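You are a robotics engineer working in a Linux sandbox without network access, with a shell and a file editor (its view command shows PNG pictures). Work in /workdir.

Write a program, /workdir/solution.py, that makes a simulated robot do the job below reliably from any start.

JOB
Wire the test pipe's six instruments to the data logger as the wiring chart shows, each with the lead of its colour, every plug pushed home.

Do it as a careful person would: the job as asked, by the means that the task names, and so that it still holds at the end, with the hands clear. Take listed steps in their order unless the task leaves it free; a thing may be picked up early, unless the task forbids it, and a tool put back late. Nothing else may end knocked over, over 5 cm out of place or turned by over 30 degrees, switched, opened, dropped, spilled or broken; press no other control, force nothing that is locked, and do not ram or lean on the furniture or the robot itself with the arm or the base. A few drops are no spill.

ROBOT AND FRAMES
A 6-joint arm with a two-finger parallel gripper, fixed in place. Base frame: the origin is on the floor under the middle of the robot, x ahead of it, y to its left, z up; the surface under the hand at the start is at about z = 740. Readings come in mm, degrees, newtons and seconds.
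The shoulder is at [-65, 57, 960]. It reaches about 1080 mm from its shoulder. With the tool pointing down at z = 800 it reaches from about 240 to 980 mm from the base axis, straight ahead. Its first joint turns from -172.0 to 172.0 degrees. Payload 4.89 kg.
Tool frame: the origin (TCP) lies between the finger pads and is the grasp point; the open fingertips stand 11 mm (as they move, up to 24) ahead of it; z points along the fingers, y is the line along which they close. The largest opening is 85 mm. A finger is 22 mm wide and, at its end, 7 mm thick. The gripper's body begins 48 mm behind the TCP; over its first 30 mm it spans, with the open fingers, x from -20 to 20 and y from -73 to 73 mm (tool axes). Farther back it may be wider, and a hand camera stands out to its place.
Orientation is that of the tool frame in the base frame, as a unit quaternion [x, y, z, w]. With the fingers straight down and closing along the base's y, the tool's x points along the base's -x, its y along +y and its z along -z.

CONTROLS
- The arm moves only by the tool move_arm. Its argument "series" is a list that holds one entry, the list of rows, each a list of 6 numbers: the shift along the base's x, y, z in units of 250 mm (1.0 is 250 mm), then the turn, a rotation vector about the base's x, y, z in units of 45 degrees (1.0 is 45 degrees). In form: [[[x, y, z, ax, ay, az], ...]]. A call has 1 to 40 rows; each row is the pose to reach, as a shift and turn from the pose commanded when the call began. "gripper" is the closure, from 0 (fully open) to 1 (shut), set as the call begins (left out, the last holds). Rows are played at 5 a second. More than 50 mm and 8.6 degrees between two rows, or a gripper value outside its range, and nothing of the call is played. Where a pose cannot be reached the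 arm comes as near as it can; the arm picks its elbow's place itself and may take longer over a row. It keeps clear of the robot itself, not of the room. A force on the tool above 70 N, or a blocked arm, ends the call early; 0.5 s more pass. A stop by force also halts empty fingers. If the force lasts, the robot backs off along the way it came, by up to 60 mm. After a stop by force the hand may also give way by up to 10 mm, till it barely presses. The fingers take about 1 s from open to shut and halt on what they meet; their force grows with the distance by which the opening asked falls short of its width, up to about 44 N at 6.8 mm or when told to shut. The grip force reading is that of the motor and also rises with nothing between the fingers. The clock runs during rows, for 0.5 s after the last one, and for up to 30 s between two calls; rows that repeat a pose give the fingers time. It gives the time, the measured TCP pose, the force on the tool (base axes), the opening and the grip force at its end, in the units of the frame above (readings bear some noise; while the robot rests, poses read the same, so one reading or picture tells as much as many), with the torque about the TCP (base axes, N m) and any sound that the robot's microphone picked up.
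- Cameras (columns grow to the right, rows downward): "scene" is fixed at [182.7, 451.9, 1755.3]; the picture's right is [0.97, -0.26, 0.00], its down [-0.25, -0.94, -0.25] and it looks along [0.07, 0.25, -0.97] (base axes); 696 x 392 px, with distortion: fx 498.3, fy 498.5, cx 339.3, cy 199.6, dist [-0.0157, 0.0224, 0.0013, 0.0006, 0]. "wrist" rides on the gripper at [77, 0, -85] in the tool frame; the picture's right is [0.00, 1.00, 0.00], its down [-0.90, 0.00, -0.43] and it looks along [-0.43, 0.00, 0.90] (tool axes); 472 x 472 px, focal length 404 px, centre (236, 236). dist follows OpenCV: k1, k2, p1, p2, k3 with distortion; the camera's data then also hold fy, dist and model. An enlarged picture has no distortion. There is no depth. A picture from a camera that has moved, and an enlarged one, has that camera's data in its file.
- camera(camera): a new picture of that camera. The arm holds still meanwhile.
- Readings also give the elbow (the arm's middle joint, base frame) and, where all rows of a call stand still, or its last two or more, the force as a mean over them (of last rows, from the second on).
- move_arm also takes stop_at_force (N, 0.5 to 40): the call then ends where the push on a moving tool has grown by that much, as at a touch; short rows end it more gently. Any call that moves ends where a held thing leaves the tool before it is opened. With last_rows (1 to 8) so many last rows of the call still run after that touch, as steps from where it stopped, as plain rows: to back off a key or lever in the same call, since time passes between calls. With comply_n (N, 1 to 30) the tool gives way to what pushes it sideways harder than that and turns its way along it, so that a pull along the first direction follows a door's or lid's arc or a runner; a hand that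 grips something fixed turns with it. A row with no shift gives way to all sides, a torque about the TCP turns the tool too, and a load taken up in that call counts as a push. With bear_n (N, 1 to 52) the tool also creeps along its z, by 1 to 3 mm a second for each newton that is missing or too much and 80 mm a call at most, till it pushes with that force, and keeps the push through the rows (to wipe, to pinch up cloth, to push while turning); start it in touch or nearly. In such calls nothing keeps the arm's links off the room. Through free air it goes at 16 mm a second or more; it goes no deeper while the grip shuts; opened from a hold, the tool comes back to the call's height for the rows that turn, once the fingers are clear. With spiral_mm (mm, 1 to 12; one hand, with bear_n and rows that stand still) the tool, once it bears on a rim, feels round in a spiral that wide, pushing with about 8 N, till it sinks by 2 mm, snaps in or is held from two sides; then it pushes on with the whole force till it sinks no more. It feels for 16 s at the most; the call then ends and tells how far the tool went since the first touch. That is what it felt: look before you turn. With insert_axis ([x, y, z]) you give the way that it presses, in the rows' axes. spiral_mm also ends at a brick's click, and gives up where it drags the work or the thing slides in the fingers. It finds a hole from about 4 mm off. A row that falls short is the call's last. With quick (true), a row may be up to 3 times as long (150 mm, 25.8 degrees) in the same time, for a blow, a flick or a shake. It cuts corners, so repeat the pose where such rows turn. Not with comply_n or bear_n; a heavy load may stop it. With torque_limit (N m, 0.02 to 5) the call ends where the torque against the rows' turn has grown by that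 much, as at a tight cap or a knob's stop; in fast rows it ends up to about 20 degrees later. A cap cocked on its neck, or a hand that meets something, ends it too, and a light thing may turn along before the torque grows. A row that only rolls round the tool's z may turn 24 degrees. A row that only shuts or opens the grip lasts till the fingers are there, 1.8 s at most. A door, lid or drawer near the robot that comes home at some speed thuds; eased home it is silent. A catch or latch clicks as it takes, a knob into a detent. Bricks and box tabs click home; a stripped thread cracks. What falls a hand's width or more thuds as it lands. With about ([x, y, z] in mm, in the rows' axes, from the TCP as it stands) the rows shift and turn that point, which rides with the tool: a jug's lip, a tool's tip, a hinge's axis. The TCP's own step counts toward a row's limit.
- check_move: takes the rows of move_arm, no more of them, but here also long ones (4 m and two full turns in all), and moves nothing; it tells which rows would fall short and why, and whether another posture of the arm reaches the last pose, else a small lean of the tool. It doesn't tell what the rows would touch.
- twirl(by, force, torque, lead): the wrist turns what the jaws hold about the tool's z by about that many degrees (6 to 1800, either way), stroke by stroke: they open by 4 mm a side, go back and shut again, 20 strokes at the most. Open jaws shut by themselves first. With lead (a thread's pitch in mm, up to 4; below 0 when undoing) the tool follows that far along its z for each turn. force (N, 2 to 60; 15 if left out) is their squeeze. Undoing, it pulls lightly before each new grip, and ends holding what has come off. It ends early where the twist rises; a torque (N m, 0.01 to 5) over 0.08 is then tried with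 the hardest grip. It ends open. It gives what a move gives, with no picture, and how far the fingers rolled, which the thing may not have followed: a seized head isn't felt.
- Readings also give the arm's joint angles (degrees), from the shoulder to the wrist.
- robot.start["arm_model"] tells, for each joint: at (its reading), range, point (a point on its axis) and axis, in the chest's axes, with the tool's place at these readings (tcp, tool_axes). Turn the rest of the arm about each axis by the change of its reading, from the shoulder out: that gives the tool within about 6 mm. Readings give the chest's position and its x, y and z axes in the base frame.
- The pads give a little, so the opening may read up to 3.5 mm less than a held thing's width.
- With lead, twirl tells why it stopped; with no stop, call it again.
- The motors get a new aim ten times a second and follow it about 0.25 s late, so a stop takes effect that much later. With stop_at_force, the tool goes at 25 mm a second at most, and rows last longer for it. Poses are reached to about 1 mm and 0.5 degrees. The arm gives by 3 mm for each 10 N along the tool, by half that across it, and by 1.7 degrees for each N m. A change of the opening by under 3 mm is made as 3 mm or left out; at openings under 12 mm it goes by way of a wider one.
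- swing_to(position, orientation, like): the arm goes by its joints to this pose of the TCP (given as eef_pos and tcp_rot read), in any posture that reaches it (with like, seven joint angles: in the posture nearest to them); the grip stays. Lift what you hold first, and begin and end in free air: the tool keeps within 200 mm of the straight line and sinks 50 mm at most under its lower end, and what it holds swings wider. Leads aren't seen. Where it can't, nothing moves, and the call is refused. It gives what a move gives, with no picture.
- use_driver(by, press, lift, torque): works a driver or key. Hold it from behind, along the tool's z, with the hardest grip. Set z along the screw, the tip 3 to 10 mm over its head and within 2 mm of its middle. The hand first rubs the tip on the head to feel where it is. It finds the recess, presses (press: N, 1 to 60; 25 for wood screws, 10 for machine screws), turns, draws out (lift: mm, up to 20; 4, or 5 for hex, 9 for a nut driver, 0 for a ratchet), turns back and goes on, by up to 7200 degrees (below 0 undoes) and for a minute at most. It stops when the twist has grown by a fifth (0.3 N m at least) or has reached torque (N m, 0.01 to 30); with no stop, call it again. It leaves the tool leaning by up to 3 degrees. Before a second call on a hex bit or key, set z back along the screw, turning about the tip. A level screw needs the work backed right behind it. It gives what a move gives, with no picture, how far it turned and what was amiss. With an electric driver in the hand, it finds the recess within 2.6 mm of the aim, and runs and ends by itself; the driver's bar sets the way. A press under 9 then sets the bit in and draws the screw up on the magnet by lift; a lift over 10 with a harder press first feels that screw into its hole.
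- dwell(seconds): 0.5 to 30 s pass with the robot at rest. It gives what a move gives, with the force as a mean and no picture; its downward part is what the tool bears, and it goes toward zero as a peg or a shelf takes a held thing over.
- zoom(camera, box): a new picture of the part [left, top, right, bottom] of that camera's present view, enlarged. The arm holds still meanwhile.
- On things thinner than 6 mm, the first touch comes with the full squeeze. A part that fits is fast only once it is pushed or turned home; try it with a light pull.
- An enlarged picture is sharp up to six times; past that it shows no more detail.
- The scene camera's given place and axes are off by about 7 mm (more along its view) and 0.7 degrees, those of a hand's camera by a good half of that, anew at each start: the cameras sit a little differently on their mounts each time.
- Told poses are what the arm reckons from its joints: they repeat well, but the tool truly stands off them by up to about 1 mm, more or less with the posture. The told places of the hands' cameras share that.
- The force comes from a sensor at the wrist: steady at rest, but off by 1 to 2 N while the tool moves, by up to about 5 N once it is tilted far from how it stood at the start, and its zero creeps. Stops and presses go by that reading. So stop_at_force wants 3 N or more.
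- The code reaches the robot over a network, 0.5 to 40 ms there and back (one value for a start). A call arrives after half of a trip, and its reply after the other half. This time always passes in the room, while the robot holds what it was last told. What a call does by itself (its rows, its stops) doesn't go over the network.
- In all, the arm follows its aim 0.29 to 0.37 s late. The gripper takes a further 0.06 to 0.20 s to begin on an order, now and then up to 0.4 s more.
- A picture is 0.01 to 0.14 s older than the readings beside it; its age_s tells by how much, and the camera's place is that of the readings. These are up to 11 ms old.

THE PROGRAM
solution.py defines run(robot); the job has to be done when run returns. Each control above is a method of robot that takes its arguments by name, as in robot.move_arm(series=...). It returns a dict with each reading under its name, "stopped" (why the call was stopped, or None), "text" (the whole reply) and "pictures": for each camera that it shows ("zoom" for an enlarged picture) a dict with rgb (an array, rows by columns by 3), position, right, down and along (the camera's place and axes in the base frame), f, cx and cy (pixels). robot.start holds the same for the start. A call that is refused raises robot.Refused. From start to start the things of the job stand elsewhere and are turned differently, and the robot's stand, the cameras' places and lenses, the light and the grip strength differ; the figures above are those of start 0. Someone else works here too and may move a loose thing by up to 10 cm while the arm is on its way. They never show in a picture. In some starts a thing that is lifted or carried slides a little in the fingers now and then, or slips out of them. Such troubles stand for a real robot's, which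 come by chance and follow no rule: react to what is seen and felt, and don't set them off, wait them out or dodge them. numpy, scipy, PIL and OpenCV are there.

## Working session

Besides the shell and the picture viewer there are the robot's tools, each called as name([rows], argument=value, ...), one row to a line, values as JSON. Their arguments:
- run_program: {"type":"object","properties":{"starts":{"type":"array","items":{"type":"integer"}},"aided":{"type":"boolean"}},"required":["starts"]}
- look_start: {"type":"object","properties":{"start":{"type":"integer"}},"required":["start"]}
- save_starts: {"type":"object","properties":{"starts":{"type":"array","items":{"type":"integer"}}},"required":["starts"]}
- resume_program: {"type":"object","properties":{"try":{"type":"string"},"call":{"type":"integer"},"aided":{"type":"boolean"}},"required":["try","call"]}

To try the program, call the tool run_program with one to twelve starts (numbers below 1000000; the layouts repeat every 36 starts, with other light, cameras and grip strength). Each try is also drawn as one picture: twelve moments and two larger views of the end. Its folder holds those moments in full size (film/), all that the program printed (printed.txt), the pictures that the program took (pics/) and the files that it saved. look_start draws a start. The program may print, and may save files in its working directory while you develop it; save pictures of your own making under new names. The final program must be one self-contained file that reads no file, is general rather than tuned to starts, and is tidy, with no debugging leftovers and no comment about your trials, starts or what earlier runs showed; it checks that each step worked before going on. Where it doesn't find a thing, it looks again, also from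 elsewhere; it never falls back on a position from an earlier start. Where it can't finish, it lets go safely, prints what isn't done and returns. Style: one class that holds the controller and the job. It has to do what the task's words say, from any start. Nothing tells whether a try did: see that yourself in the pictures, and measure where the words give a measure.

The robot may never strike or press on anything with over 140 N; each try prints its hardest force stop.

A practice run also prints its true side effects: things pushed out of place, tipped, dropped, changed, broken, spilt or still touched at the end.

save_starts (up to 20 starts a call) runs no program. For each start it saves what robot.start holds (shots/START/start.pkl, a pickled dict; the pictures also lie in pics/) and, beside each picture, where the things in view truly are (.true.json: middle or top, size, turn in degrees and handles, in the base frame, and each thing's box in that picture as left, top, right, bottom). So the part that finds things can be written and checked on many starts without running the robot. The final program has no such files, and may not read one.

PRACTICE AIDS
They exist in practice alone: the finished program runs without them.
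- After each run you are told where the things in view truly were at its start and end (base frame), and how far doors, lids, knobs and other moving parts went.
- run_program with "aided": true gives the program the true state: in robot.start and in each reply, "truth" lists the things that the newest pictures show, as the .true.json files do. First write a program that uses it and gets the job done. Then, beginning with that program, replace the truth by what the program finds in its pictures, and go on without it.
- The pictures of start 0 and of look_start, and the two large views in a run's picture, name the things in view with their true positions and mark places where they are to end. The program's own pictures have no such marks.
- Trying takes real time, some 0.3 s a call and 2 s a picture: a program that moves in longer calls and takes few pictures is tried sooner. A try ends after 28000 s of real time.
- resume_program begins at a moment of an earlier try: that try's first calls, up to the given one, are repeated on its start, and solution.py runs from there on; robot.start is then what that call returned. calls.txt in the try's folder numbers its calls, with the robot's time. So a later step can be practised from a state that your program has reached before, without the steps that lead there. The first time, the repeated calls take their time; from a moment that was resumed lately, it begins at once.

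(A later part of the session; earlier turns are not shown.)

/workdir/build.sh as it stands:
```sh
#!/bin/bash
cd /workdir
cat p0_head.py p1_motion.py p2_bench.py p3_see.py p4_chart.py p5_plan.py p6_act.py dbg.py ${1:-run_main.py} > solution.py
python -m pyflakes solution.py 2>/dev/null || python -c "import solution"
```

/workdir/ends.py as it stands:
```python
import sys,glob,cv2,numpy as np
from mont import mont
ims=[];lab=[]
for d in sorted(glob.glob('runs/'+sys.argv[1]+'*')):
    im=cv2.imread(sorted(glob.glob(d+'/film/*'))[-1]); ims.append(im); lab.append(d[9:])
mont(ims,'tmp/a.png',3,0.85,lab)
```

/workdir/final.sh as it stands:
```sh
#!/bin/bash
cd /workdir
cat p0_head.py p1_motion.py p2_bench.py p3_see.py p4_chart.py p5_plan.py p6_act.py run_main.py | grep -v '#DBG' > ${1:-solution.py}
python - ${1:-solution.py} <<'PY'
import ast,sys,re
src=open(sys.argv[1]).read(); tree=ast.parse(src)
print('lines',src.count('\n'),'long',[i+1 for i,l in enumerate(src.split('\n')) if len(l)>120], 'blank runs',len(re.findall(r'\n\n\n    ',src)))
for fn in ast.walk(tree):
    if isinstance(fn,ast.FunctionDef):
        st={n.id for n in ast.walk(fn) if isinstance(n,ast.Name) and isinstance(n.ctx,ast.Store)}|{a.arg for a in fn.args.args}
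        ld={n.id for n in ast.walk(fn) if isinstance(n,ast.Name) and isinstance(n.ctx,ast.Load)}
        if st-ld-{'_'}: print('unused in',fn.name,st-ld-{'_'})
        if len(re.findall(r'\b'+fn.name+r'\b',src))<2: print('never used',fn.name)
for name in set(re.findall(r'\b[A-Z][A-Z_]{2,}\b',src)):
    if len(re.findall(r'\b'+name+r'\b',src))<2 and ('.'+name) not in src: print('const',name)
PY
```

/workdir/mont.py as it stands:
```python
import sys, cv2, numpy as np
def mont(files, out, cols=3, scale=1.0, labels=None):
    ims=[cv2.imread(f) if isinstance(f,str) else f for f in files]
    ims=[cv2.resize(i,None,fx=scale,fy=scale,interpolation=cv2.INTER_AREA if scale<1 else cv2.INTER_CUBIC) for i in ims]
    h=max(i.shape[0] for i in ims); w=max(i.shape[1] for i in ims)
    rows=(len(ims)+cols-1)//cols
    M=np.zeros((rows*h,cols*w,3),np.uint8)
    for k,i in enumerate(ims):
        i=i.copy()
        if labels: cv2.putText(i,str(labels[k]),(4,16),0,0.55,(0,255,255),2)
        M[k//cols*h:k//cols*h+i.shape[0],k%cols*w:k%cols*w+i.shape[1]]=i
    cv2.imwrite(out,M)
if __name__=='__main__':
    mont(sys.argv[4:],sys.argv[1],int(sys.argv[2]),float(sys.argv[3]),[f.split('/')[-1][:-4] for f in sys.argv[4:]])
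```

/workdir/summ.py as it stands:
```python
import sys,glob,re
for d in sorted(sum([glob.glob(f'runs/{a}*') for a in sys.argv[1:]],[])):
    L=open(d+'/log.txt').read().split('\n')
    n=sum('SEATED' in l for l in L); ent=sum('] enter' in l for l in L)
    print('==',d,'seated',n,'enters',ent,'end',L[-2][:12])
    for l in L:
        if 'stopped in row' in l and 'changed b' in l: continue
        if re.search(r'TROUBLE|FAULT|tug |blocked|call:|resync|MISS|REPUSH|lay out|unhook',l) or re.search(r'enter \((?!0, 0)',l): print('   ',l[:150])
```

```bash
cd /workdir && awk -F'[][ ]' '$2>740 && $2<1200' runs/045_start1074/log.txt | grep -v places | cut -c1-170
```

```text
[741 v95] push 5 0.1 [-0.3 -0.1] [  0.7 -18.3   4.6] None
[741 v95] SEATED green test meter False
[747 v96] seat test meter [-0.05 -0.05 -0.01] 0.94
[759 v99] options w(170,-275,-0|0.95)>300:5.00 w(144,-265,5|0.97)>100:5.46 o(57,-242,-4|0.99)>60:6.41 o(162,-245,-14|0.96)>240:7.17
[768 v101] inspect white [ 168.6 -274.2   11. ] [91.8 -7.4 -3.7] 0.44 0.41
[768 v101] blocked inf
[768 v101] free white 0.56 [-34.5  -1.3  19.5] 0.0
[775 v101] grasp [ 169.1 -310.5   25.8] 0.56 [-0.9  0.7  0.6] [-1.   0.4  0.6] 2.9 30.0
[775 v101] put down [ 208. -260.    6.]
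[803 v105] options w(207,-261,1|0.96)>300:4.71 w(131,-245,16|0.95)>100:5.88 o(57,-242,-4|0.99)>60:6.53 o(156,-245,-7|0.98)>240:7.25
[812 v107] inspect white [ 207.5 -259.     6.9] [91.1  1.3  0.3] 0.93 0.93
[819 v107] grasp [ 207.6 -262.6   27.2] 0.02 [-0.4 -0.4  1.2] [-0.4 -0.1  1.3] 12.7 29.7
[835 v108] held [-0.71  0.07 -0.02] [-0.   0.   0.2] 0.62
[835 v108] held [ 0.01  0.07 -0.84] [-0.  -0.5  0.3] 0.6
[835 v108] jut 3.7
[840 v108] enter (0, 0) 3.0 [-0.1 -1.6] [-0.5 -8.9 -1.9]
[842 v108] push 2 8.0 [ 0.  -1.7] [ -2.  -31.6   5.8] None
[845 v109] held [-1.17 -0.19 -0.03] [-0.   0.   0.3] 0.62
[845 v109] held [-0.17 -0.13 -1.19] [-0.  -0.6  0.7] 0.61
[845 v109] jut 2.5
[845 v109] tip 7
[850 v109] enter (0, 0) -1.7 [-0.1  0.5] [ -1.2 -26.4   6.3]
[852 v110] held [0.39 0.14 0.01] [-0.  -0.   0.5] 0.68
[852 v110] held [ 0.65  0.13 -0.82] [-0.  -4.4  0.6] 0.75
[852 v110] jut 2.9
[852 v110] tip -7
[857 v110] enter (0, 0) -0.8 [0.8 1. ] [ -0.9 -23.    4.5]
[860 v111] held [-0.04  0.29 -0.01] [-0.   0.   0.3] 0.63
[860 v111] held [ 0.73  0.24 -0.66] [-0.   1.2  0.3] 0.62
[860 v111] jut 2.9
[860 v111] tip 14
[865 v111] enter (0, 0) -0.5 [0.3 0.8] [ -0.7 -21.4   5.6]
[868 v112] held [ 0.07 -0.07  0.01] [-0.  -0.   0.5] 0.65
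[868 v112] held [ 0.22 -0.15 -0.62] [-0.  -4.1  0.4] 0.76
[868 v112] jut 3.0
[868 v112] TROUBLE (held) the white plug does not go into outlet temperature
[868 v112] put down [301. -80.   6.]
[877 v112]   call: stopped in row 3: the force on the tool changed by None [0.  0.2 1.5]
[878 v113] TROUBLE the white plug does not go into outlet temperature
[892 v116] draw white 0.0 [ 299. -279.    2.] -65 263
[904 v117]   call: stopped in row 17: the force on the tool changed b None [-0.8  0.   1. ]
[906 v117] grasp [ 298.7 -275.9   25.1] 0.4 [-0.8  0.   1. ] [-0.5  0.2  0.5] 2.9 29.4
[912 v117] drawn [ 263. -411.   41.] [ 0.2  0.1 -0.4] 2.9
[929 v120] options w(308,-240,-4|0.97)>300:5.42 w(112,-305,63|0.96)>100:5.42 o(156,-244,-8|0.98)>240:6.04 o(56,-241,-2|0.98)>60:6.30
[937 v122] inspect white [ 309.  -238.2    5.8] [86.5  0.  -0.7] 1.0 1.0
[944 v122] grasp [ 308.9 -242.3   27.6] 0.02 [-0.1 -0.1  1. ] [-0.3 -0.2  1.2] 12.7 30.0
[958 v123] held [-0.09 -0.03 -0.01] [-0.   0.   0.4] 0.66
[958 v123] held [ 0.44 -0.02 -0.37] [-0.   1.4  0.4] 0.62
[958 v123] jut 4.4
[963 v123] enter (0, 0) 5.8 [-0.1  0.3] [-1.8 -4.   0.6]
[965 v123] push 2 0.6 [-0.   0.6] [ -1.3 -10.6   2.9] snap
[966 v123] push 5 0.6 [0.  0.7] [ -1.9 -20.3   4.7] None
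[966 v123] SEATED white outlet temperature False
[972 v124] seat outlet temperature [ 0.41  0.14 -0.01] 0.98
[984 v127] options w(128,-289,127|0.98)>100:0.22 o(56,-242,-4|0.99)>60:7.04 o(157,-245,-10|0.95)>240:7.09
[993 v129] inspect white [ 128.6 -287.5    7.8] [-141.4    6.8    1.2] 0.98 0.71
[999 v129] grasp [ 129.7 -286.9   29.2] 0.12 [-0.4 -0.4  0.7] [-0.3 -0.4  0.9] 13.1 29.9
[1015 v130] held [ 0.08 -0.16  0.01] [-0.  -0.   0.8] 0.73
[1015 v130] held [ 0.17 -0.14 -0.52] [-0.  -3.6  1. ] 0.8
[1015 v130] jut 4.3
[1020 v130] enter (0, 0) 4.7 [ 0.3 -1. ] [ 0.5 -5.5  0. ]
[1022 v130] push 2 5.4 [ 0.1 -0.8] [  0.3 -24.7   4.7] None
[1024 v130] push 5 4.0 [ 0.1 -0.6] [  0.8 -31.8   7.9] None
[1027 v131] held [-0.73 -0.04 -0.01] [-0.  -0.   0.6] 0.77
[1027 v131] held [-0.13 -0.05 -0.82] [-0.  -1.4  0.6] 0.8
[1027 v131] jut 3.6
[1027 v131] tip 7
[1032 v131] enter (0, 0) 0.1 [-0.   0.2] [  1.1 -22.    4.4]
[1034 v132] held [0.6  0.1  0.01] [-0.  -0.   0.4] 0.76
[1034 v132] held [ 0.8   0.11 -0.33] [-0.  -1.2  0.5] 0.76
[1034 v132] jut 4.2
[1034 v132] tip -7
[1039 v132] enter (0, 0) 0.9 [0.1 0.1] [  1.8 -18.2   4.4]
[1042 v133] held [-0.15 -0.09 -0.  ] [-0.  -0.   0.8] 0.77
[1042 v133] held [ 0.38 -0.08 -0.76] [-0.  -1.5  0.9] 0.77
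[1042 v133] jut 4.1
[1042 v133] tip 14
[1048 v133] enter (0, 0) 1.2 [0.1 0.3] [  0.7 -15.1   2.3]
[1050 v134] held [-0.22  0.1  -0.  ] [-0.  -0.   0.3] 0.69
[1050 v134] held [ 0.21  0.11 -0.59] [-0.  -1.1  0.4] 0.75
[1050 v134] jut 3.8
[1050 v134] TROUBLE (held) the white plug does not go into port 6
[1050 v134] put down [100. -80.   6.]
[1060 v134]   call: stopped in row 3: the force on the tool changed by None [-0.5  0.   1.7]
[1061 v135] TROUBLE the white plug does not go into port 6
[1074 v138] options w(99,-90,48|0.95)>100:0.71 o(157,-244,-8|0.98)>240:5.51 o(56,-242,-3|0.99)>60:5.77
[1084 v140] inspect white [ 99.3 -88.8   7.7] [134.9   7.9  -0.8] 0.94 0.69
[1091 v140] grasp [100.8 -88.8  26.9] 0.02 [-0.6 -0.2  1. ] [-0.6 -0.2  1.2] 12.7 29.7
[1099 v141] held [ 0.71 -0.17  0.01] [-0.  -0.   0.8] 0.79
[1099 v141] held [ 0.84 -0.16 -0.16] [-0.  -0.3  0.8] 0.79
[1099 v141] jut 4.9
[1103 v141] enter (0, 0) 4.8 [0.3 0. ] [ 0.9 -4.3  3. ]
[1106 v141] push 2 2.8 [0.2 0.2] [  1.5 -15.1   4.6] None
[1107 v141] push 5 -1.3 [-0.1  0.1] [  1.  -12.5   2.8] snap
[1108 v141] push 8 -1.3 [-0.1  0.2] [  1.7 -23.1   5.1] None
[1108 v141] SEATED white port 6 False
[1114 v142] seat port 6 [-0.92 -0.17 -0.  ] 0.99
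[1124 v145] options o(156,-244,-8|0.98)>240:4.01 o(55,-242,-3|0.98)>60:4.28
[1132 v147] inspect orange [ 157.6 -241.8    6.3] [81.3 -0.2 -0.2] 1.0 1.0
[1138 v147] grasp [ 156.9 -245.    25.9] 0.02 [-0.6  0.   1.6] [-0.6 -0.7  1.9] 12.7 29.5
[1154 v148] held [0.4  0.01 0.  ] [-0.  -0.   0.6] 0.9
[1154 v148] held [ 0.83  0.   -0.51] [-0.  -0.5  0.6] 0.89
[1154 v148] jut 4.2
[1158 v148] enter (0, 0) 3.5 [-0.2  0.7] [ 1.  -9.1  4.2]
[1160 v148] push 2 0.8 [-0.1  0.3] [  0.6 -10.4   3.1] snap
[1161 v148] push 5 0.3 [-0.1  0.4] [  1.5 -19.3   6.3] None
[1161 v148] SEATED orange outlet pressure False
[1167 v149] seat outlet pressure [ 0.01 -0.17  0.02] 1.0
[1179 v152] options o(50,-221,97|0.99)>60:0.01
[1187 v154] inspect orange [  51.  -219.     5.7] [-171.4    1.4    2.7] 1.0 1.0
[1193 v154] grasp [  55.1 -218.1   26.9] 0.02 [-0.9 -0.2  0.6] [-1.1 -0.1  0.6] 12.7 30.1
```

```bash
cd /workdir && ./build.sh && grep -n "slowly at the last" solution.py | awk '{print length($0)}'
```

```text
124
```

run_program(starts=[1014,1030,1042,1017,1026,1029,1013,1019,1036,1040,1043,1010])

```text
start 1014: the program ran to its end; ended at 1068 s after 683 calls; force stops 0; side effects: none; picture: runs/046_start1014/film.png
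truly, at the start (base frame, mm): red lead middle [531.0, 629.0, 743.0]; red plug middle [641.0, 647.0, 746.0], turned -97.0 degrees; red plug middle [633.0, 584.0, 746.0], turned -97.0 degrees; yellow lead middle [497.0, 315.0, 745.0]; yellow plug middle [595.0, 386.0, 746.0], turned -69.0 degrees; yellow plug middle [595.0, 327.0, 746.0], turned -57.0 degrees; blue lead middle [538.0, 469.0, 743.0]; blue plug middle [644.0, 509.0, 746.0], turned -86.0 degrees; blue plug middle [648.0, 445.0, 746.0], turned -86.0 degrees; green lead middle [601.0, 1.0, 743.0]; green plug middle [711.0, -21.0, 746.0], turned -118.0 degrees; green plug middle [682.0, -78.0, 746.0], turned -118.0 degrees; orange lead middle [568.0, 249.0, 744.0]; orange plug middle [677.0, 269.0, 746.0], turned -94.0 degrees; orange plug middle [671.0, 206.0, 746.0], turned -97.0 degrees; white lead middle [480.0, 112.0, 743.0]
truly, at the end (base frame, mm): red lead middle [631.0, 514.0, 763.0]; red plug middle [731.0, 610.0, 789.0], turned -90.0 degrees; red plug middle [716.0, 410.0, 776.0], turned -90.0 degrees; yellow lead middle [627.0, 463.0, 762.0]; yellow plug middle [733.0, 550.0, 789.0], turned -90.0 degrees; yellow plug middle [718.0, 370.0, 775.0], turned -90.0 degrees; blue lead middle [630.0, 393.0, 766.0]; blue plug middle [732.0, 490.0, 789.0], turned -90.0 degrees; blue plug middle [718.0, 290.0, 776.0], turned -90.0 degrees; green lead middle [630.0, 227.0, 764.0]; green plug middle [717.0, 330.0, 776.0], turned -90.0 degrees; green plug middle [733.0, 130.0, 789.0], turned -90.0 degrees; orange lead middle [628.0, 156.0, 763.0]; orange plug middle [716.0, 250.0, 776.0], turned -90.0 degrees; orange plug middle [731.0, 70.0, 789.0], turned -90.0 degrees; white lead middle [631.0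, 106.0, 762.0]
all six instruments are wired

start 1030: the program ran to its end; ended at 1077 s after 675 calls; force stops 0; side effects: none; picture: runs/046_start1030/film.png
truly, at the start (base frame, mm): red lead middle [80.0, 849.0, 743.0]; red plug middle [178.0, 902.0, 746.0], turned -79.0 degrees; red plug middle [190.0, 839.0, 746.0], turned -79.0 degrees; yellow lead middle [241.0, 548.0, 743.0]; yellow plug middle [314.0, 634.0, 746.0], turned -57.0 degrees; yellow plug middle [349.0, 580.0, 746.0], turned -57.0 degrees; blue lead middle [119.0, 647.0, 743.0]; blue plug middle [199.0, 726.0, 746.0], turned -63.0 degrees; blue plug middle [229.0, 669.0, 746.0], turned -63.0 degrees; green lead middle [558.0, 350.0, 743.0]; green plug middle [601.0, 454.0, 746.0], turned -39.0 degrees; green plug middle [651.0, 414.0, 746.0], turned -39.0 degrees; orange lead middle [333.0, 558.0, 744.0]; orange plug middle [409.0, 638.0, 746.0], turned -60.0 degrees; orange plug middle [441.0, 583.0, 746.0], turned -60.0 degrees; white lead middle [450.0, 387.0, 743.0]
truly, at the end (base frame, mm): red lead middle [224.0, 739.0, 762.0]; red plug middle [227.0, 877.0, 789.0], turned -45.0 degrees; red plug middle [357.0, 725.0, 776.0], turned -45.0 degrees; yellow lead middle [257.0, 701.0, 762.0]; yellow plug middle [271.0, 836.0, 789.0], turned -45.0 degrees; yellow plug middle [388.0, 699.0, 776.0], turned -45.0 degrees; blue lead middle [309.0, 654.0, 763.0]; blue plug middle [313.0, 794.0, 789.0], turned -45.0 degrees; blue plug middle [444.0, 642.0, 776.0], turned -45.0 degrees; green lead middle [426.0, 535.0, 766.0]; green plug middle [415.0, 670.0, 776.0], turned -45.0 degrees; green plug middle [568.0, 539.0, 789.0], turned -45.0 degrees; orange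 lead middle [475.0, 483.0, 762.0]; orange plug middle [471.0, 612.0, 776.0], turned -45.0 degrees; orange plug middle [608.0, 496.0, 789.0], turned -46.0 degrees; white lead middle [512.0, 450.0, 765.0]
setback: the orange plug sits badly in the fingers
all six instruments are wired

start 1042: the program ran to its end; ended at 1406 s after 906 calls; force stops 0; side effects: none; picture: runs/046_start1042/film.png
truly, at the start (base frame, mm): red lead middle [567.0, 382.0, 743.0]; red plug middle [641.0, 467.0, 746.0], turned -58.0 degrees; red plug middle [672.0, 410.0, 746.0], turned -56.0 degrees; yellow lead middle [560.0, 107.0, 743.0]; yellow plug middle [637.0, 185.0, 746.0], turned -55.0 degrees; yellow plug middle [673.0, 132.0, 746.0], turned -55.0 degrees; blue lead middle [498.0, 300.0, 743.0]; blue plug middle [617.0, 287.0, 746.0], turned -110.0 degrees; blue plug middle [580.0, 243.0, 746.0], turned -101.0 degrees; green lead middle [575.0, -257.0, 743.0]; green plug middle [680.0, -216.0, 746.0], turned -85.0 degrees; green plug middle [686.0, -279.0, 746.0], turned -85.0 degrees; orange lead middle [523.0, 20.0, 743.0]; orange plug middle [618.0, 83.0, 746.0], turned -71.0 degrees; orange plug middle [630.0, 25.0, 746.0], turned -69.0 degrees; white lead middle [550.0, 12.0, 747.0]
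truly, at the end (base frame, mm): red lead middle [631.0, 314.0, 763.0]; red plug middle [731.0, 410.0, 789.0], turned -90.0 degrees; red plug middle [716.0, 210.0, 776.0], turned -90.0 degrees; yellow lead middle [628.0, 272.0, 763.0]; yellow plug middle [733.0, 350.0, 789.0], turned -90.0 degrees; yellow plug middle [718.0, 170.0, 776.0], turned -90.0 degrees; blue lead middle [630.0, 194.0, 766.0]; blue plug middle [732.0, 290.0, 789.0], turned -90.0 degrees; blue plug middle [717.0, 90.0, 776.0], turned -90.0 degrees; green lead middle [631.0, 27.0, 763.0]; green plug middle [717.0, 130.0, 776.0], turned -90.0 degrees; green plug middle [733.0, -70.0, 789.0], turned -90.0 degrees; orange lead middle [628.0, -45.0, 762.0]; orange plug middle [716.0, 50.0, 776.0], turned -89.0 degrees; orange plug middle [731.0, -130.0, 789.0], turned -90.0 degrees; white lead middle [641.0, -94.0, 774.0]
setback: the yellow plug does not go into inlet temperature
setback: the white plug sits badly in the fingers
setback: the yellow plug sits badly in the fingers
all six instruments are wired

start 1017: the program ran to its end; ended at 1016 s after 635 calls; force stops 0; side effects: none; picture: runs/046_start1017/film.png
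truly, at the start (base frame, mm): red lead middle [117.0, 887.0, 743.0]; red plug middle [201.0, 960.0, 746.0], turned -66.0 degrees; red plug middle [227.0, 902.0, 746.0], turned -66.0 degrees; yellow lead middle [295.0, 596.0, 743.0]; yellow plug middle [346.0, 679.0, 746.0], turned -40.0 degrees; yellow plug middle [395.0, 638.0, 746.0], turned -40.0 degrees; blue lead middle [177.0, 592.0, 743.0]; blue plug middle [263.0, 665.0, 746.0], turned -67.0 degrees; blue plug middle [288.0, 606.0, 747.0], turned -66.0 degrees; green lead middle [650.0, 320.0, 743.0]; green plug middle [662.0, 432.0, 746.0], turned -22.0 degrees; green plug middle [721.0, 408.0, 746.0], turned -22.0 degrees; orange lead middle [435.0, 512.0, 743.0]; orange plug middle [459.0, 620.0, 746.0], turned -29.0 degrees; orange plug middle [515.0, 589.0, 746.0], turned -29.0 degrees; white lead middle [476.0, 368.0, 743.0]
truly, at the end (base frame, mm): red lead middle [259.0, 774.0, 762.0]; red plug middle [262.0, 913.0, 789.0], turned -45.0 degrees; red plug middle [393.0, 761.0, 776.0], turned -45.0 degrees; yellow lead middle [289.0, 750.0, 766.0]; yellow plug middle [306.0, 872.0, 789.0], turned -45.0 degrees; yellow plug middle [423.0, 734.0, 776.0], turned -45.0 degrees; blue lead middle [344.0, 689.0, 764.0]; blue plug middle [348.0, 829.0, 789.0], turned -45.0 degrees; blue plug middle [479.0, 677.0, 776.0], turned -45.0 degrees; green lead middle [463.0, 570.0, 763.0]; green plug middle [451.0, 705.0, 776.0], turned -45.0 degrees; green plug middle [603.0, 574.0, 789.0], turned -45.0 degrees; orange lead middle [511.0, 519.0, 763.0]; orange plug middle [506.0, 647.0, 776.0], turned -45.0 degrees; orange plug middle [644.0, 531.0, 789.0], turned -45.0 degrees; white lead middle [548.0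, 486.0, 762.0]
all six instruments are wired

start 1026: the program ran to its end; ended at 1018 s after 642 calls; force stops 0; side effects: none; picture: runs/046_start1026/film.png
truly, at the start (base frame, mm): red lead middle [223.0, 776.0, 743.0]; red plug middle [319.0, 831.0, 746.0], turned -77.0 degrees; red plug middle [334.0, 769.0, 746.0], turned -77.0 degrees; yellow lead middle [317.0, 631.0, 743.0]; yellow plug middle [379.0, 726.0, 746.0], turned -49.0 degrees; yellow plug middle [420.0, 678.0, 746.0], turned -50.0 degrees; blue lead middle [219.0, 582.0, 744.0]; blue plug middle [267.0, 685.0, 746.0], turned -43.0 degrees; blue plug middle [315.0, 642.0, 747.0], turned -42.0 degrees; green lead middle [533.0, 345.0, 743.0]; green plug middle [621.0, 416.0, 746.0], turned -68.0 degrees; green plug middle [645.0, 357.0, 746.0], turned -68.0 degrees; orange lead middle [397.0, 483.0, 743.0]; orange plug middle [406.0, 594.0, 746.0], turned -21.0 degrees; orange plug middle [466.0, 571.0, 746.0], turned -21.0 degrees; white lead middle [469.0, 421.0, 743.0]
truly, at the end (base frame, mm): red lead middle [259.0, 774.0, 762.0]; red plug middle [262.0, 913.0, 789.0], turned -45.0 degrees; red plug middle [393.0, 761.0, 776.0], turned -45.0 degrees; yellow lead middle [292.0, 737.0, 763.0]; yellow plug middle [306.0, 872.0, 789.0], turned -45.0 degrees; yellow plug middle [423.0, 734.0, 776.0], turned -45.0 degrees; blue lead middle [344.0, 690.0, 763.0]; blue plug middle [348.0, 829.0, 789.0], turned -45.0 degrees; blue plug middle [479.0, 677.0, 776.0], turned -45.0 degrees; green lead middle [463.0, 571.0, 761.0]; green plug middle [451.0, 705.0, 776.0], turned -45.0 degrees; green plug middle [603.0, 575.0, 789.0], turned -45.0 degrees; orange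 lead middle [511.0, 518.0, 764.0]; orange plug middle [506.0, 647.0, 776.0], turned -45.0 degrees; orange plug middle [644.0, 531.0, 789.0], turned -45.0 degrees; white lead middle [547.0, 486.0, 764.0]
all six instruments are wired

start 1029: the program ran to its end; ended at 1005 s after 635 calls; force stops 0; side effects: none; picture: runs/046_start1029/film.png
truly, at the start (base frame, mm): red lead middle [25.0, 766.0, 743.0]; red plug middle [84.0, 861.0, 746.0], turned -49.0 degrees; red plug middle [126.0, 813.0, 746.0], turned -49.0 degrees; yellow lead middle [212.0, 664.0, 749.0]; yellow plug middle [298.0, 733.0, 746.0], turned -67.0 degrees; yellow plug middle [323.0, 674.0, 746.0], turned -67.0 degrees; blue lead middle [174.0, 607.0, 743.0]; blue plug middle [157.0, 718.0, 746.0], turned -8.0 degrees; blue plug middle [220.0, 709.0, 746.0], turned -8.0 degrees; green lead middle [485.0, 365.0, 743.0]; green plug middle [534.0, 466.0, 746.0], turned -43.0 degrees; green plug middle [581.0, 422.0, 746.0], turned -43.0 degrees; orange lead middle [326.0, 513.0, 743.0]; orange plug middle [360.0, 619.0, 746.0], turned -33.0 degrees; orange plug middle [412.0, 583.0, 746.0], turned -39.0 degrees; white lead middle [392.0, 413.0, 743.0]
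truly, at the end (base frame, mm): red lead middle [189.0, 774.0, 763.0]; red plug middle [191.0, 913.0, 789.0], turned -45.0 degrees; red plug middle [322.0, 761.0, 776.0], turned -45.0 degrees; yellow lead middle [221.0, 738.0, 766.0]; yellow plug middle [235.0, 872.0, 789.0], turned -45.0 degrees; yellow plug middle [352.0, 734.0, 776.0], turned -45.0 degrees; blue lead middle [273.0, 688.0, 765.0]; blue plug middle [277.0, 829.0, 789.0], turned -45.0 degrees; blue plug middle [408.0, 677.0, 776.0], turned -45.0 degrees; green lead middle [392.0, 571.0, 762.0]; green plug middle [380.0, 705.0, 776.0], turned -45.0 degrees; green plug middle [532.0, 574.0, 789.0], turned -45.0 degrees; orange lead middle [440.0, 518.0, 764.0]; orange plug middle [435.0, 648.0, 776.0], turned -45.0 degrees; orange plug middle [573.0, 531.0, 789.0], turned -45.0 degrees; white lead middle [476.0, 486.0, 764.0]
all six instruments are wired

start 1013: the program ran to its end; ended at 1020 s after 644 calls; force stops 0; side effects: none; picture: runs/046_start1013/film.png
truly, at the start (base frame, mm): red lead middle [154.0, 789.0, 743.0]; red plug middle [138.0, 899.0, 746.0], turned -9.0 degrees; red plug middle [201.0, 890.0, 746.0], turned -9.0 degrees; yellow lead middle [232.0, 634.0, 744.0]; yellow plug middle [288.0, 732.0, 746.0], turned -46.0 degrees; yellow plug middle [333.0, 686.0, 746.0], turned -46.0 degrees; blue lead middle [159.0, 596.0, 743.0]; blue plug middle [221.0, 691.0, 746.0], turned -50.0 degrees; blue plug middle [262.0, 642.0, 746.0], turned -50.0 degrees; green lead middle [446.0, 315.0, 744.0]; green plug middle [517.0, 403.0, 747.0], turned -55.0 degrees; green plug middle [553.0, 350.0, 746.0], turned -55.0 degrees; orange lead middle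 [342.0, 496.0, 743.0]; orange plug middle [357.0, 606.0, 746.0], turned -24.0 degrees; orange plug middle [415.0, 579.0, 746.0], turned -24.0 degrees; white lead middle [447.0, 410.0, 743.0]
truly, at the end (base frame, mm): red lead middle [189.0, 774.0, 763.0]; red plug middle [191.0, 913.0, 789.0], turned -45.0 degrees; red plug middle [322.0, 761.0, 776.0], turned -45.0 degrees; yellow lead middle [221.0, 737.0, 762.0]; yellow plug middle [235.0, 872.0, 789.0], turned -45.0 degrees; yellow plug middle [352.0, 734.0, 775.0], turned -45.0 degrees; blue lead middle [274.0, 688.0, 766.0]; blue plug middle [277.0, 829.0, 789.0], turned -45.0 degrees; blue plug middle [408.0, 677.0, 776.0], turned -45.0 degrees; green lead middle [392.0, 570.0, 764.0]; green plug middle [380.0, 705.0, 776.0], turned -45.0 degrees; green plug middle [532.0, 574.0, 789.0], turned -45.0 degrees; orange lead middle [440.0, 519.0, 762.0]; orange plug middle [435.0, 647.0, 776.0], turned -45.0 degrees; orange plug middle [573.0, 531.0, 789.0], turned -45.0 degrees; white lead middle [476.0, 486.0, 765.0]
all six instruments are wired

start 1019: the program ran to its end; ended at 1004 s after 623 calls; force stops 0; side effects: none; picture: runs/046_start1019/film.png
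truly, at the start (base frame, mm): red lead middle [490.0, 521.0, 743.0]; red plug middle [571.0, 597.0, 746.0], turned -63.0 degrees; red plug middle [600.0, 540.0, 746.0], turned -63.0 degrees; yellow lead middle [566.0, 259.0, 743.0]; yellow plug middle [641.0, 343.0, 746.0], turned -58.0 degrees; yellow plug middle [675.0, 288.0, 746.0], turned -58.0 degrees; blue lead middle [454.0, 370.0, 743.0]; blue plug middle [567.0, 376.0, 746.0], turned -104.0 degrees; blue plug middle [551.0, 311.0, 747.0], turned -105.0 degrees; green lead middle [531.0, -125.0, 743.0]; green plug middle [618.0, -53.0, 746.0], turned -67.0 degrees; green plug middle [643.0, -113.0, 746.0], turned -67.0 degrees; orange lead middle [523.0, 239.0, 744.0]; orange plug middle [633.0, 223.0, 747.0], turned -114.0 degrees; orange plug middle [606.0, 165.0, 746.0], turned -115.0 degrees; white lead middle [531.0, 51.0, 743.0]
truly, at the end (base frame, mm): red lead middle [631.0, 464.0, 762.0]; red plug middle [730.0, 560.0, 789.0], turned -90.0 degrees; red plug middle [716.0, 360.0, 776.0], turned -90.0 degrees; yellow lead middle [627.0, 414.0, 763.0]; yellow plug middle [733.0, 500.0, 789.0], turned -90.0 degrees; yellow plug middle [718.0, 320.0, 775.0], turned -90.0 degrees; blue lead middle [631.0, 345.0, 763.0]; blue plug middle [732.0, 440.0, 789.0], turned -90.0 degrees; blue plug middle [717.0, 241.0, 776.0], turned -90.0 degrees; green lead middle [631.0, 177.0, 762.0]; green plug middle [717.0, 280.0, 776.0], turned -90.0 degrees; green plug middle [733.0, 80.0, 789.0], turned -90.0 degrees; orange lead middle [628.0, 106.0, 762.0]; orange plug middle [716.0, 200.0, 776.0], turned -90.0 degrees; orange plug middle [731.0, 20.0, 789.0], turned -90.0 degrees; white lead middle [629.0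, 57.0, 766.0]
all six instruments are wired

start 1036: the program ran to its end; ended at 993 s after 634 calls; force stops 0; side effects: none; picture: runs/046_start1036/film.png
truly, at the start (base frame, mm): red lead middle [164.0, 800.0, 743.0]; red plug middle [235.0, 885.0, 746.0], turned -57.0 degrees; red plug middle [270.0, 832.0, 746.0], turned -57.0 degrees; yellow lead middle [367.0, 577.0, 743.0]; yellow plug middle [377.0, 690.0, 746.0], turned -22.0 degrees; yellow plug middle [437.0, 666.0, 746.0], turned -22.0 degrees; blue lead middle [220.0, 666.0, 743.0]; blue plug middle [290.0, 754.0, 746.0], turned -55.0 degrees; blue plug middle [327.0, 701.0, 746.0], turned -55.0 degrees; green lead middle [609.0, 332.0, 743.0]; green plug middle [659.0, 433.0, 746.0], turned -43.0 degrees; green plug middle [706.0, 389.0, 746.0], turned -43.0 degrees; orange lead middle [405.0, 451.0, 743.0]; orange plug middle [426.0, 560.0, 746.0], turned -28.0 degrees; orange plug middle [483.0, 530.0, 746.0], turned -28.0 degrees; white lead middle [477.0, 367.0, 743.0]
truly, at the end (base frame, mm): red lead middle [294.0, 737.0, 767.0]; red plug middle [297.0, 877.0, 789.0], turned -45.0 degrees; red plug middle [428.0, 725.0, 776.0], turned -45.0 degrees; yellow lead middle [328.0, 702.0, 762.0]; yellow plug middle [342.0, 836.0, 789.0], turned -45.0 degrees; yellow plug middle [458.0, 699.0, 776.0], turned -45.0 degrees; blue lead middle [379.0, 654.0, 763.0]; blue plug middle [383.0, 794.0, 789.0], turned -45.0 degrees; blue plug middle [514.0, 642.0, 776.0], turned -45.0 degrees; green lead middle [497.0, 535.0, 766.0]; green plug middle [486.0, 670.0, 776.0], turned -45.0 degrees; green plug middle [638.0, 539.0, 789.0], turned -45.0 degrees; orange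 lead middle [546.0, 483.0, 762.0]; orange plug middle [541.0, 612.0, 776.0], turned -45.0 degrees; orange plug middle [679.0, 495.0, 789.0], turned -45.0 degrees; white lead middle [582.0, 450.0, 765.0]
all six instruments are wired

start 1040: the program ran to its end; ended at 973 s after 601 calls; force stops 0; side effects: none; picture: runs/046_start1040/film.png
truly, at the start (base frame, mm): red lead middle [95.0, 732.0, 743.0]; red plug middle [118.0, 841.0, 746.0], turned -28.0 degrees; red plug middle [174.0, 810.0, 746.0], turned -28.0 degrees; yellow lead middle [308.0, 609.0, 743.0]; yellow plug middle [371.0, 703.0, 746.0], turned -51.0 degrees; yellow plug middle [412.0, 653.0, 746.0], turned -51.0 degrees; blue lead middle [230.0, 728.0, 743.0]; blue plug middle [300.0, 816.0, 746.0], turned -55.0 degrees; blue plug middle [336.0, 764.0, 746.0], turned -55.0 degrees; green lead middle [449.0, 299.0, 743.0]; green plug middle [523.0, 383.0, 746.0], turned -58.0 degrees; green plug middle [557.0, 329.0, 746.0], turned -58.0 degrees; orange lead middle [366.0, 518.0, 743.0]; orange plug middle [443.0, 599.0, 746.0], turned -60.0 degrees; orange plug middle [474.0, 543.0, 746.0], turned -60.0 degrees; white lead middle [443.0, 446.0, 743.0]
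truly, at the end (base frame, mm): red lead middle [259.0, 772.0, 767.0]; red plug middle [262.0, 913.0, 789.0], turned -45.0 degrees; red plug middle [393.0, 761.0, 776.0], turned -45.0 degrees; yellow lead middle [292.0, 737.0, 761.0]; yellow plug middle [306.0, 872.0, 789.0], turned -45.0 degrees; yellow plug middle [423.0, 734.0, 776.0], turned -45.0 degrees; blue lead middle [344.0, 689.0, 764.0]; blue plug middle [348.0, 829.0, 789.0], turned -45.0 degrees; blue plug middle [479.0, 677.0, 776.0], turned -45.0 degrees; green lead middle [463.0, 571.0, 761.0]; green plug middle [451.0, 705.0, 776.0], turned -45.0 degrees; green plug middle [603.0, 574.0, 789.0], turned -45.0 degrees; orange lead middle [511.0, 518.0, 764.0]; orange plug middle [506.0, 648.0, 776.0], turned -45.0 degrees; orange plug middle [644.0, 531.0, 789.0], turned -45.0 degrees; white lead middle [547.0, 486.0, 764.0]
all six instruments are wired

start 1043: the program ran to its end; ended at 1167 s after 749 calls; force stops 0; side effects: none; picture: runs/046_start1043/film.png
truly, at the start (base frame, mm): red lead middle [593.0, 525.0, 743.0]; red plug middle [700.0, 495.0, 746.0], turned -123.0 degrees; red plug middle [666.0, 441.0, 746.0], turned -123.0 degrees; yellow lead middle [557.0, 235.0, 746.0]; yellow plug middle [632.0, 305.0, 746.0], turned -72.0 degrees; yellow plug middle [679.0, 251.0, 747.0], turned -72.0 degrees; blue lead middle [453.0, 386.0, 743.0]; blue plug middle [566.0, 392.0, 746.0], turned -104.0 degrees; blue plug middle [551.0, 330.0, 746.0], turned -104.0 degrees; green lead middle [565.0, -106.0, 743.0]; green plug middle [678.0, -113.0, 746.0], turned -110.0 degrees; green plug middle [656.0, -173.0, 746.0], turned -110.0 degrees; orange lead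 middle [552.0, 207.0, 743.0]; orange plug middle [669.0, 172.0, 746.0], turned -116.0 degrees; orange plug middle [615.0, 136.0, 746.0], turned -111.0 degrees; white lead middle [519.0, 37.0, 743.0]
truly, at the end (base frame, mm): red lead middle [631.0, 415.0, 763.0]; red plug middle [731.0, 510.0, 789.0], turned -90.0 degrees; red plug middle [716.0, 310.0, 776.0], turned -90.0 degrees; yellow lead middle [628.0, 366.0, 763.0]; yellow plug middle [733.0, 450.0, 789.0], turned -90.0 degrees; yellow plug middle [718.0, 270.0, 776.0], turned -90.0 degrees; blue lead middle [630.0, 293.0, 767.0]; blue plug middle [733.0, 390.0, 789.0], turned -90.0 degrees; blue plug middle [718.0, 190.0, 776.0], turned -90.0 degrees; green lead middle [630.0, 126.0, 763.0]; green plug middle [717.0, 230.0, 776.0], turned -89.0 degrees; green plug middle [733.0, 30.0, 789.0], turned -90.0 degrees; orange lead middle [628.0, 55.0, 762.0]; orange plug middle [716.0, 150.0, 776.0], turned -90.0 degrees; orange plug middle [731.0, -30.0, 789.0], turned -90.0 degrees; white lead middle [630.0, 4.0, 767.0]
setback: the white plug does not go into port 6
all six instruments are wired

start 1010: the program ran to its end; ended at 1086 s after 663 calls; force stops 0; side effects: none; picture: runs/046_start1010/film.png
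truly, at the start (base frame, mm): red lead middle [128.0, 681.0, 743.0]; red plug middle [196.0, 770.0, 746.0], turned -54.0 degrees; red plug middle [233.0, 718.0, 746.0], turned -54.0 degrees; yellow lead middle [317.0, 596.0, 743.0]; yellow plug middle [372.0, 695.0, 746.0], turned -45.0 degrees; yellow plug middle [417.0, 650.0, 746.0], turned -45.0 degrees; blue lead middle [246.0, 689.0, 744.0]; blue plug middle [298.0, 787.0, 746.0], turned -44.0 degrees; blue plug middle [344.0, 743.0, 746.0], turned -44.0 degrees; green lead middle [645.0, 318.0, 743.0]; green plug middle [645.0, 431.0, 746.0], turned -17.0 degrees; green plug middle [706.0, 413.0, 746.0], turned -17.0 degrees; orange lead middle [398.0, 483.0, 743.0]; orange plug middle [429.0, 590.0, 746.0], turned -33.0 degrees; orange plug middle [483.0, 556.0, 747.0], turned -36.0 degrees; white lead middle [443.0, 476.0, 744.0]
truly, at the end (base frame, mm): red lead middle [260.0, 773.0, 764.0]; red plug middle [262.0, 913.0, 789.0], turned -45.0 degrees; red plug middle [393.0, 761.0, 776.0], turned -45.0 degrees; yellow lead middle [292.0, 737.0, 764.0]; yellow plug middle [306.0, 872.0, 789.0], turned -45.0 degrees; yellow plug middle [423.0, 734.0, 776.0], turned -45.0 degrees; blue lead middle [344.0, 690.0, 761.0]; blue plug middle [348.0, 829.0, 789.0], turned -45.0 degrees; blue plug middle [479.0, 677.0, 776.0], turned -45.0 degrees; green lead middle [461.0, 575.0, 761.0]; green plug middle [451.0, 705.0, 776.0], turned -45.0 degrees; green plug middle [603.0, 574.0, 789.0], turned -45.0 degrees; orange lead middle [511.0, 518.0, 763.0]; orange plug middle [506.0, 647.0, 776.0], turned -45.0 degrees; orange plug middle [644.0, 531.0, 789.0], turned -45.0 degrees; white lead middle [548.0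, 486.0, 763.0]
setback: the green plug is not held squarely
all six instruments are wired
```

```bash
cd /workdir && python summ.py 046_ | cut -c1-200 && python ends.py 046_ && ./final.sh tmp/final_check.py
```

```text
== runs/046_start1010 seated 12 enters 13 end [1086 v143] 
    [54 v14] unhook orange white [ 140. -240.    2.] -28 148 133 -25 0.0
    [739 v94] TROUBLE (held) the green plug is not held squarely
    [755 v95] TROUBLE the green plug is not held squarely
    [925 v116] enter (0, 2) 4.6 [-0.4  1.1] [ 0.8 -6.2 -0.1]
== runs/046_start1013 seated 12 enters 14 end [1020 v131] 
== runs/046_start1014 seated 12 enters 14 end [1068 v138] 
    [54 v14] unhook orange yellow [  38. -231.    3.] 43 178 193 47 0.0
== runs/046_start1017 seated 12 enters 12 end [1016 v129] 
== runs/046_start1019 seated 12 enters 12 end [1004 v129] 
== runs/046_start1026 seated 12 enters 13 end [1018 v130] 
    [464 v57] enter (0, 2) 5.0 [0.1 1.1] [ -0.3 -13.3   1.5]
== runs/046_start1029 seated 12 enters 12 end [1004 v131] 
    [832 v104] blocked inf
== runs/046_start1030 seated 12 enters 14 end [1077 v138] 
    [460 v57] TROUBLE (held) the orange plug sits badly in the fingers
    [471 v58] TROUBLE the orange plug sits badly in the fingers
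    [848 v104] enter (0, 2) 4.2 [0.2 0.8] [-0.7 -3.7 -0.2]
== runs/046_start1036 seated 12 enters 12 end [993 v129] E
== runs/046_start1040 seated 12 enters 12 end [972 v125] E
== runs/046_start1042 seated 12 enters 26 end [1406 v182] 
    [423 v54] enter (0, 2) -2.0 [-0.2  1.5] [  2.8 -25.8   2.9]
    [438 v56] enter (0, -2) 0.5 [-0.5 -2.3] [  0.2 -14.9   0.4]
    [460 v59] enter (2.5, 0) -1.7 [3.1 0.1] [  3.8 -23.3   3. ]
    [468 v60] enter (-2.5, 0) -1.8 [-2.6  0.4] [  2.3 -22.1   3.2]
    [470 v61] TROUBLE (held) the yellow plug does not go into inlet temperature
    [481 v62] TROUBLE the yellow plug does not go into inlet temperature
    [641 v80] enter (0, 2) 4.5 [0.1 1.3] [ 0.1 -3.8 -2. ]
    [766 v95] TROUBLE (held) the white plug sits badly in the fingers
    [778 v96] TROUBLE the white plug sits badly in the fingers
    [828 v103] enter (0, 2) 4.3 [-0.1  1. ] [-0.5 -5.  -1. ]
    [898 v111] TROUBLE (held) the yellow plug sits badly in the fingers
    [909 v112] TROUBLE the yellow plug sits badly in the fingers
    [1195 v148] enter (0, 2) 2.4 [0.5 1.8] [  1.8 -10.8   2. ]
    [1232 v155] blocked inf
== runs/046_start1043 seated 12 enters 22 end [1167 v152] 
    [720 v89] enter (0, 2) -1.5 [0.3 3.3] [  0.5 -23.4   7.5]
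    [735 v91] enter (0, -2) -2.3 [ 0.2 -1.7] [  0.8 -26.6   7.7]
    [758 v94] enter (2.5, 0) -2.5 [2.7 0.1] [  1.2 -25.8   7.4]
    [766 v95] enter (-2.5, 0) -2.6 [-2.4  0.7] [  0.6 -22.4   5.4]
    [768 v96] TROUBLE (held) the white plug does not go into port 6
    [781 v97] TROUBLE the white plug does not go into port 6
    [850 v109] blocked inf
lines 1451 long [] blank runs 0
never used run
never used __init__
const TCP
```

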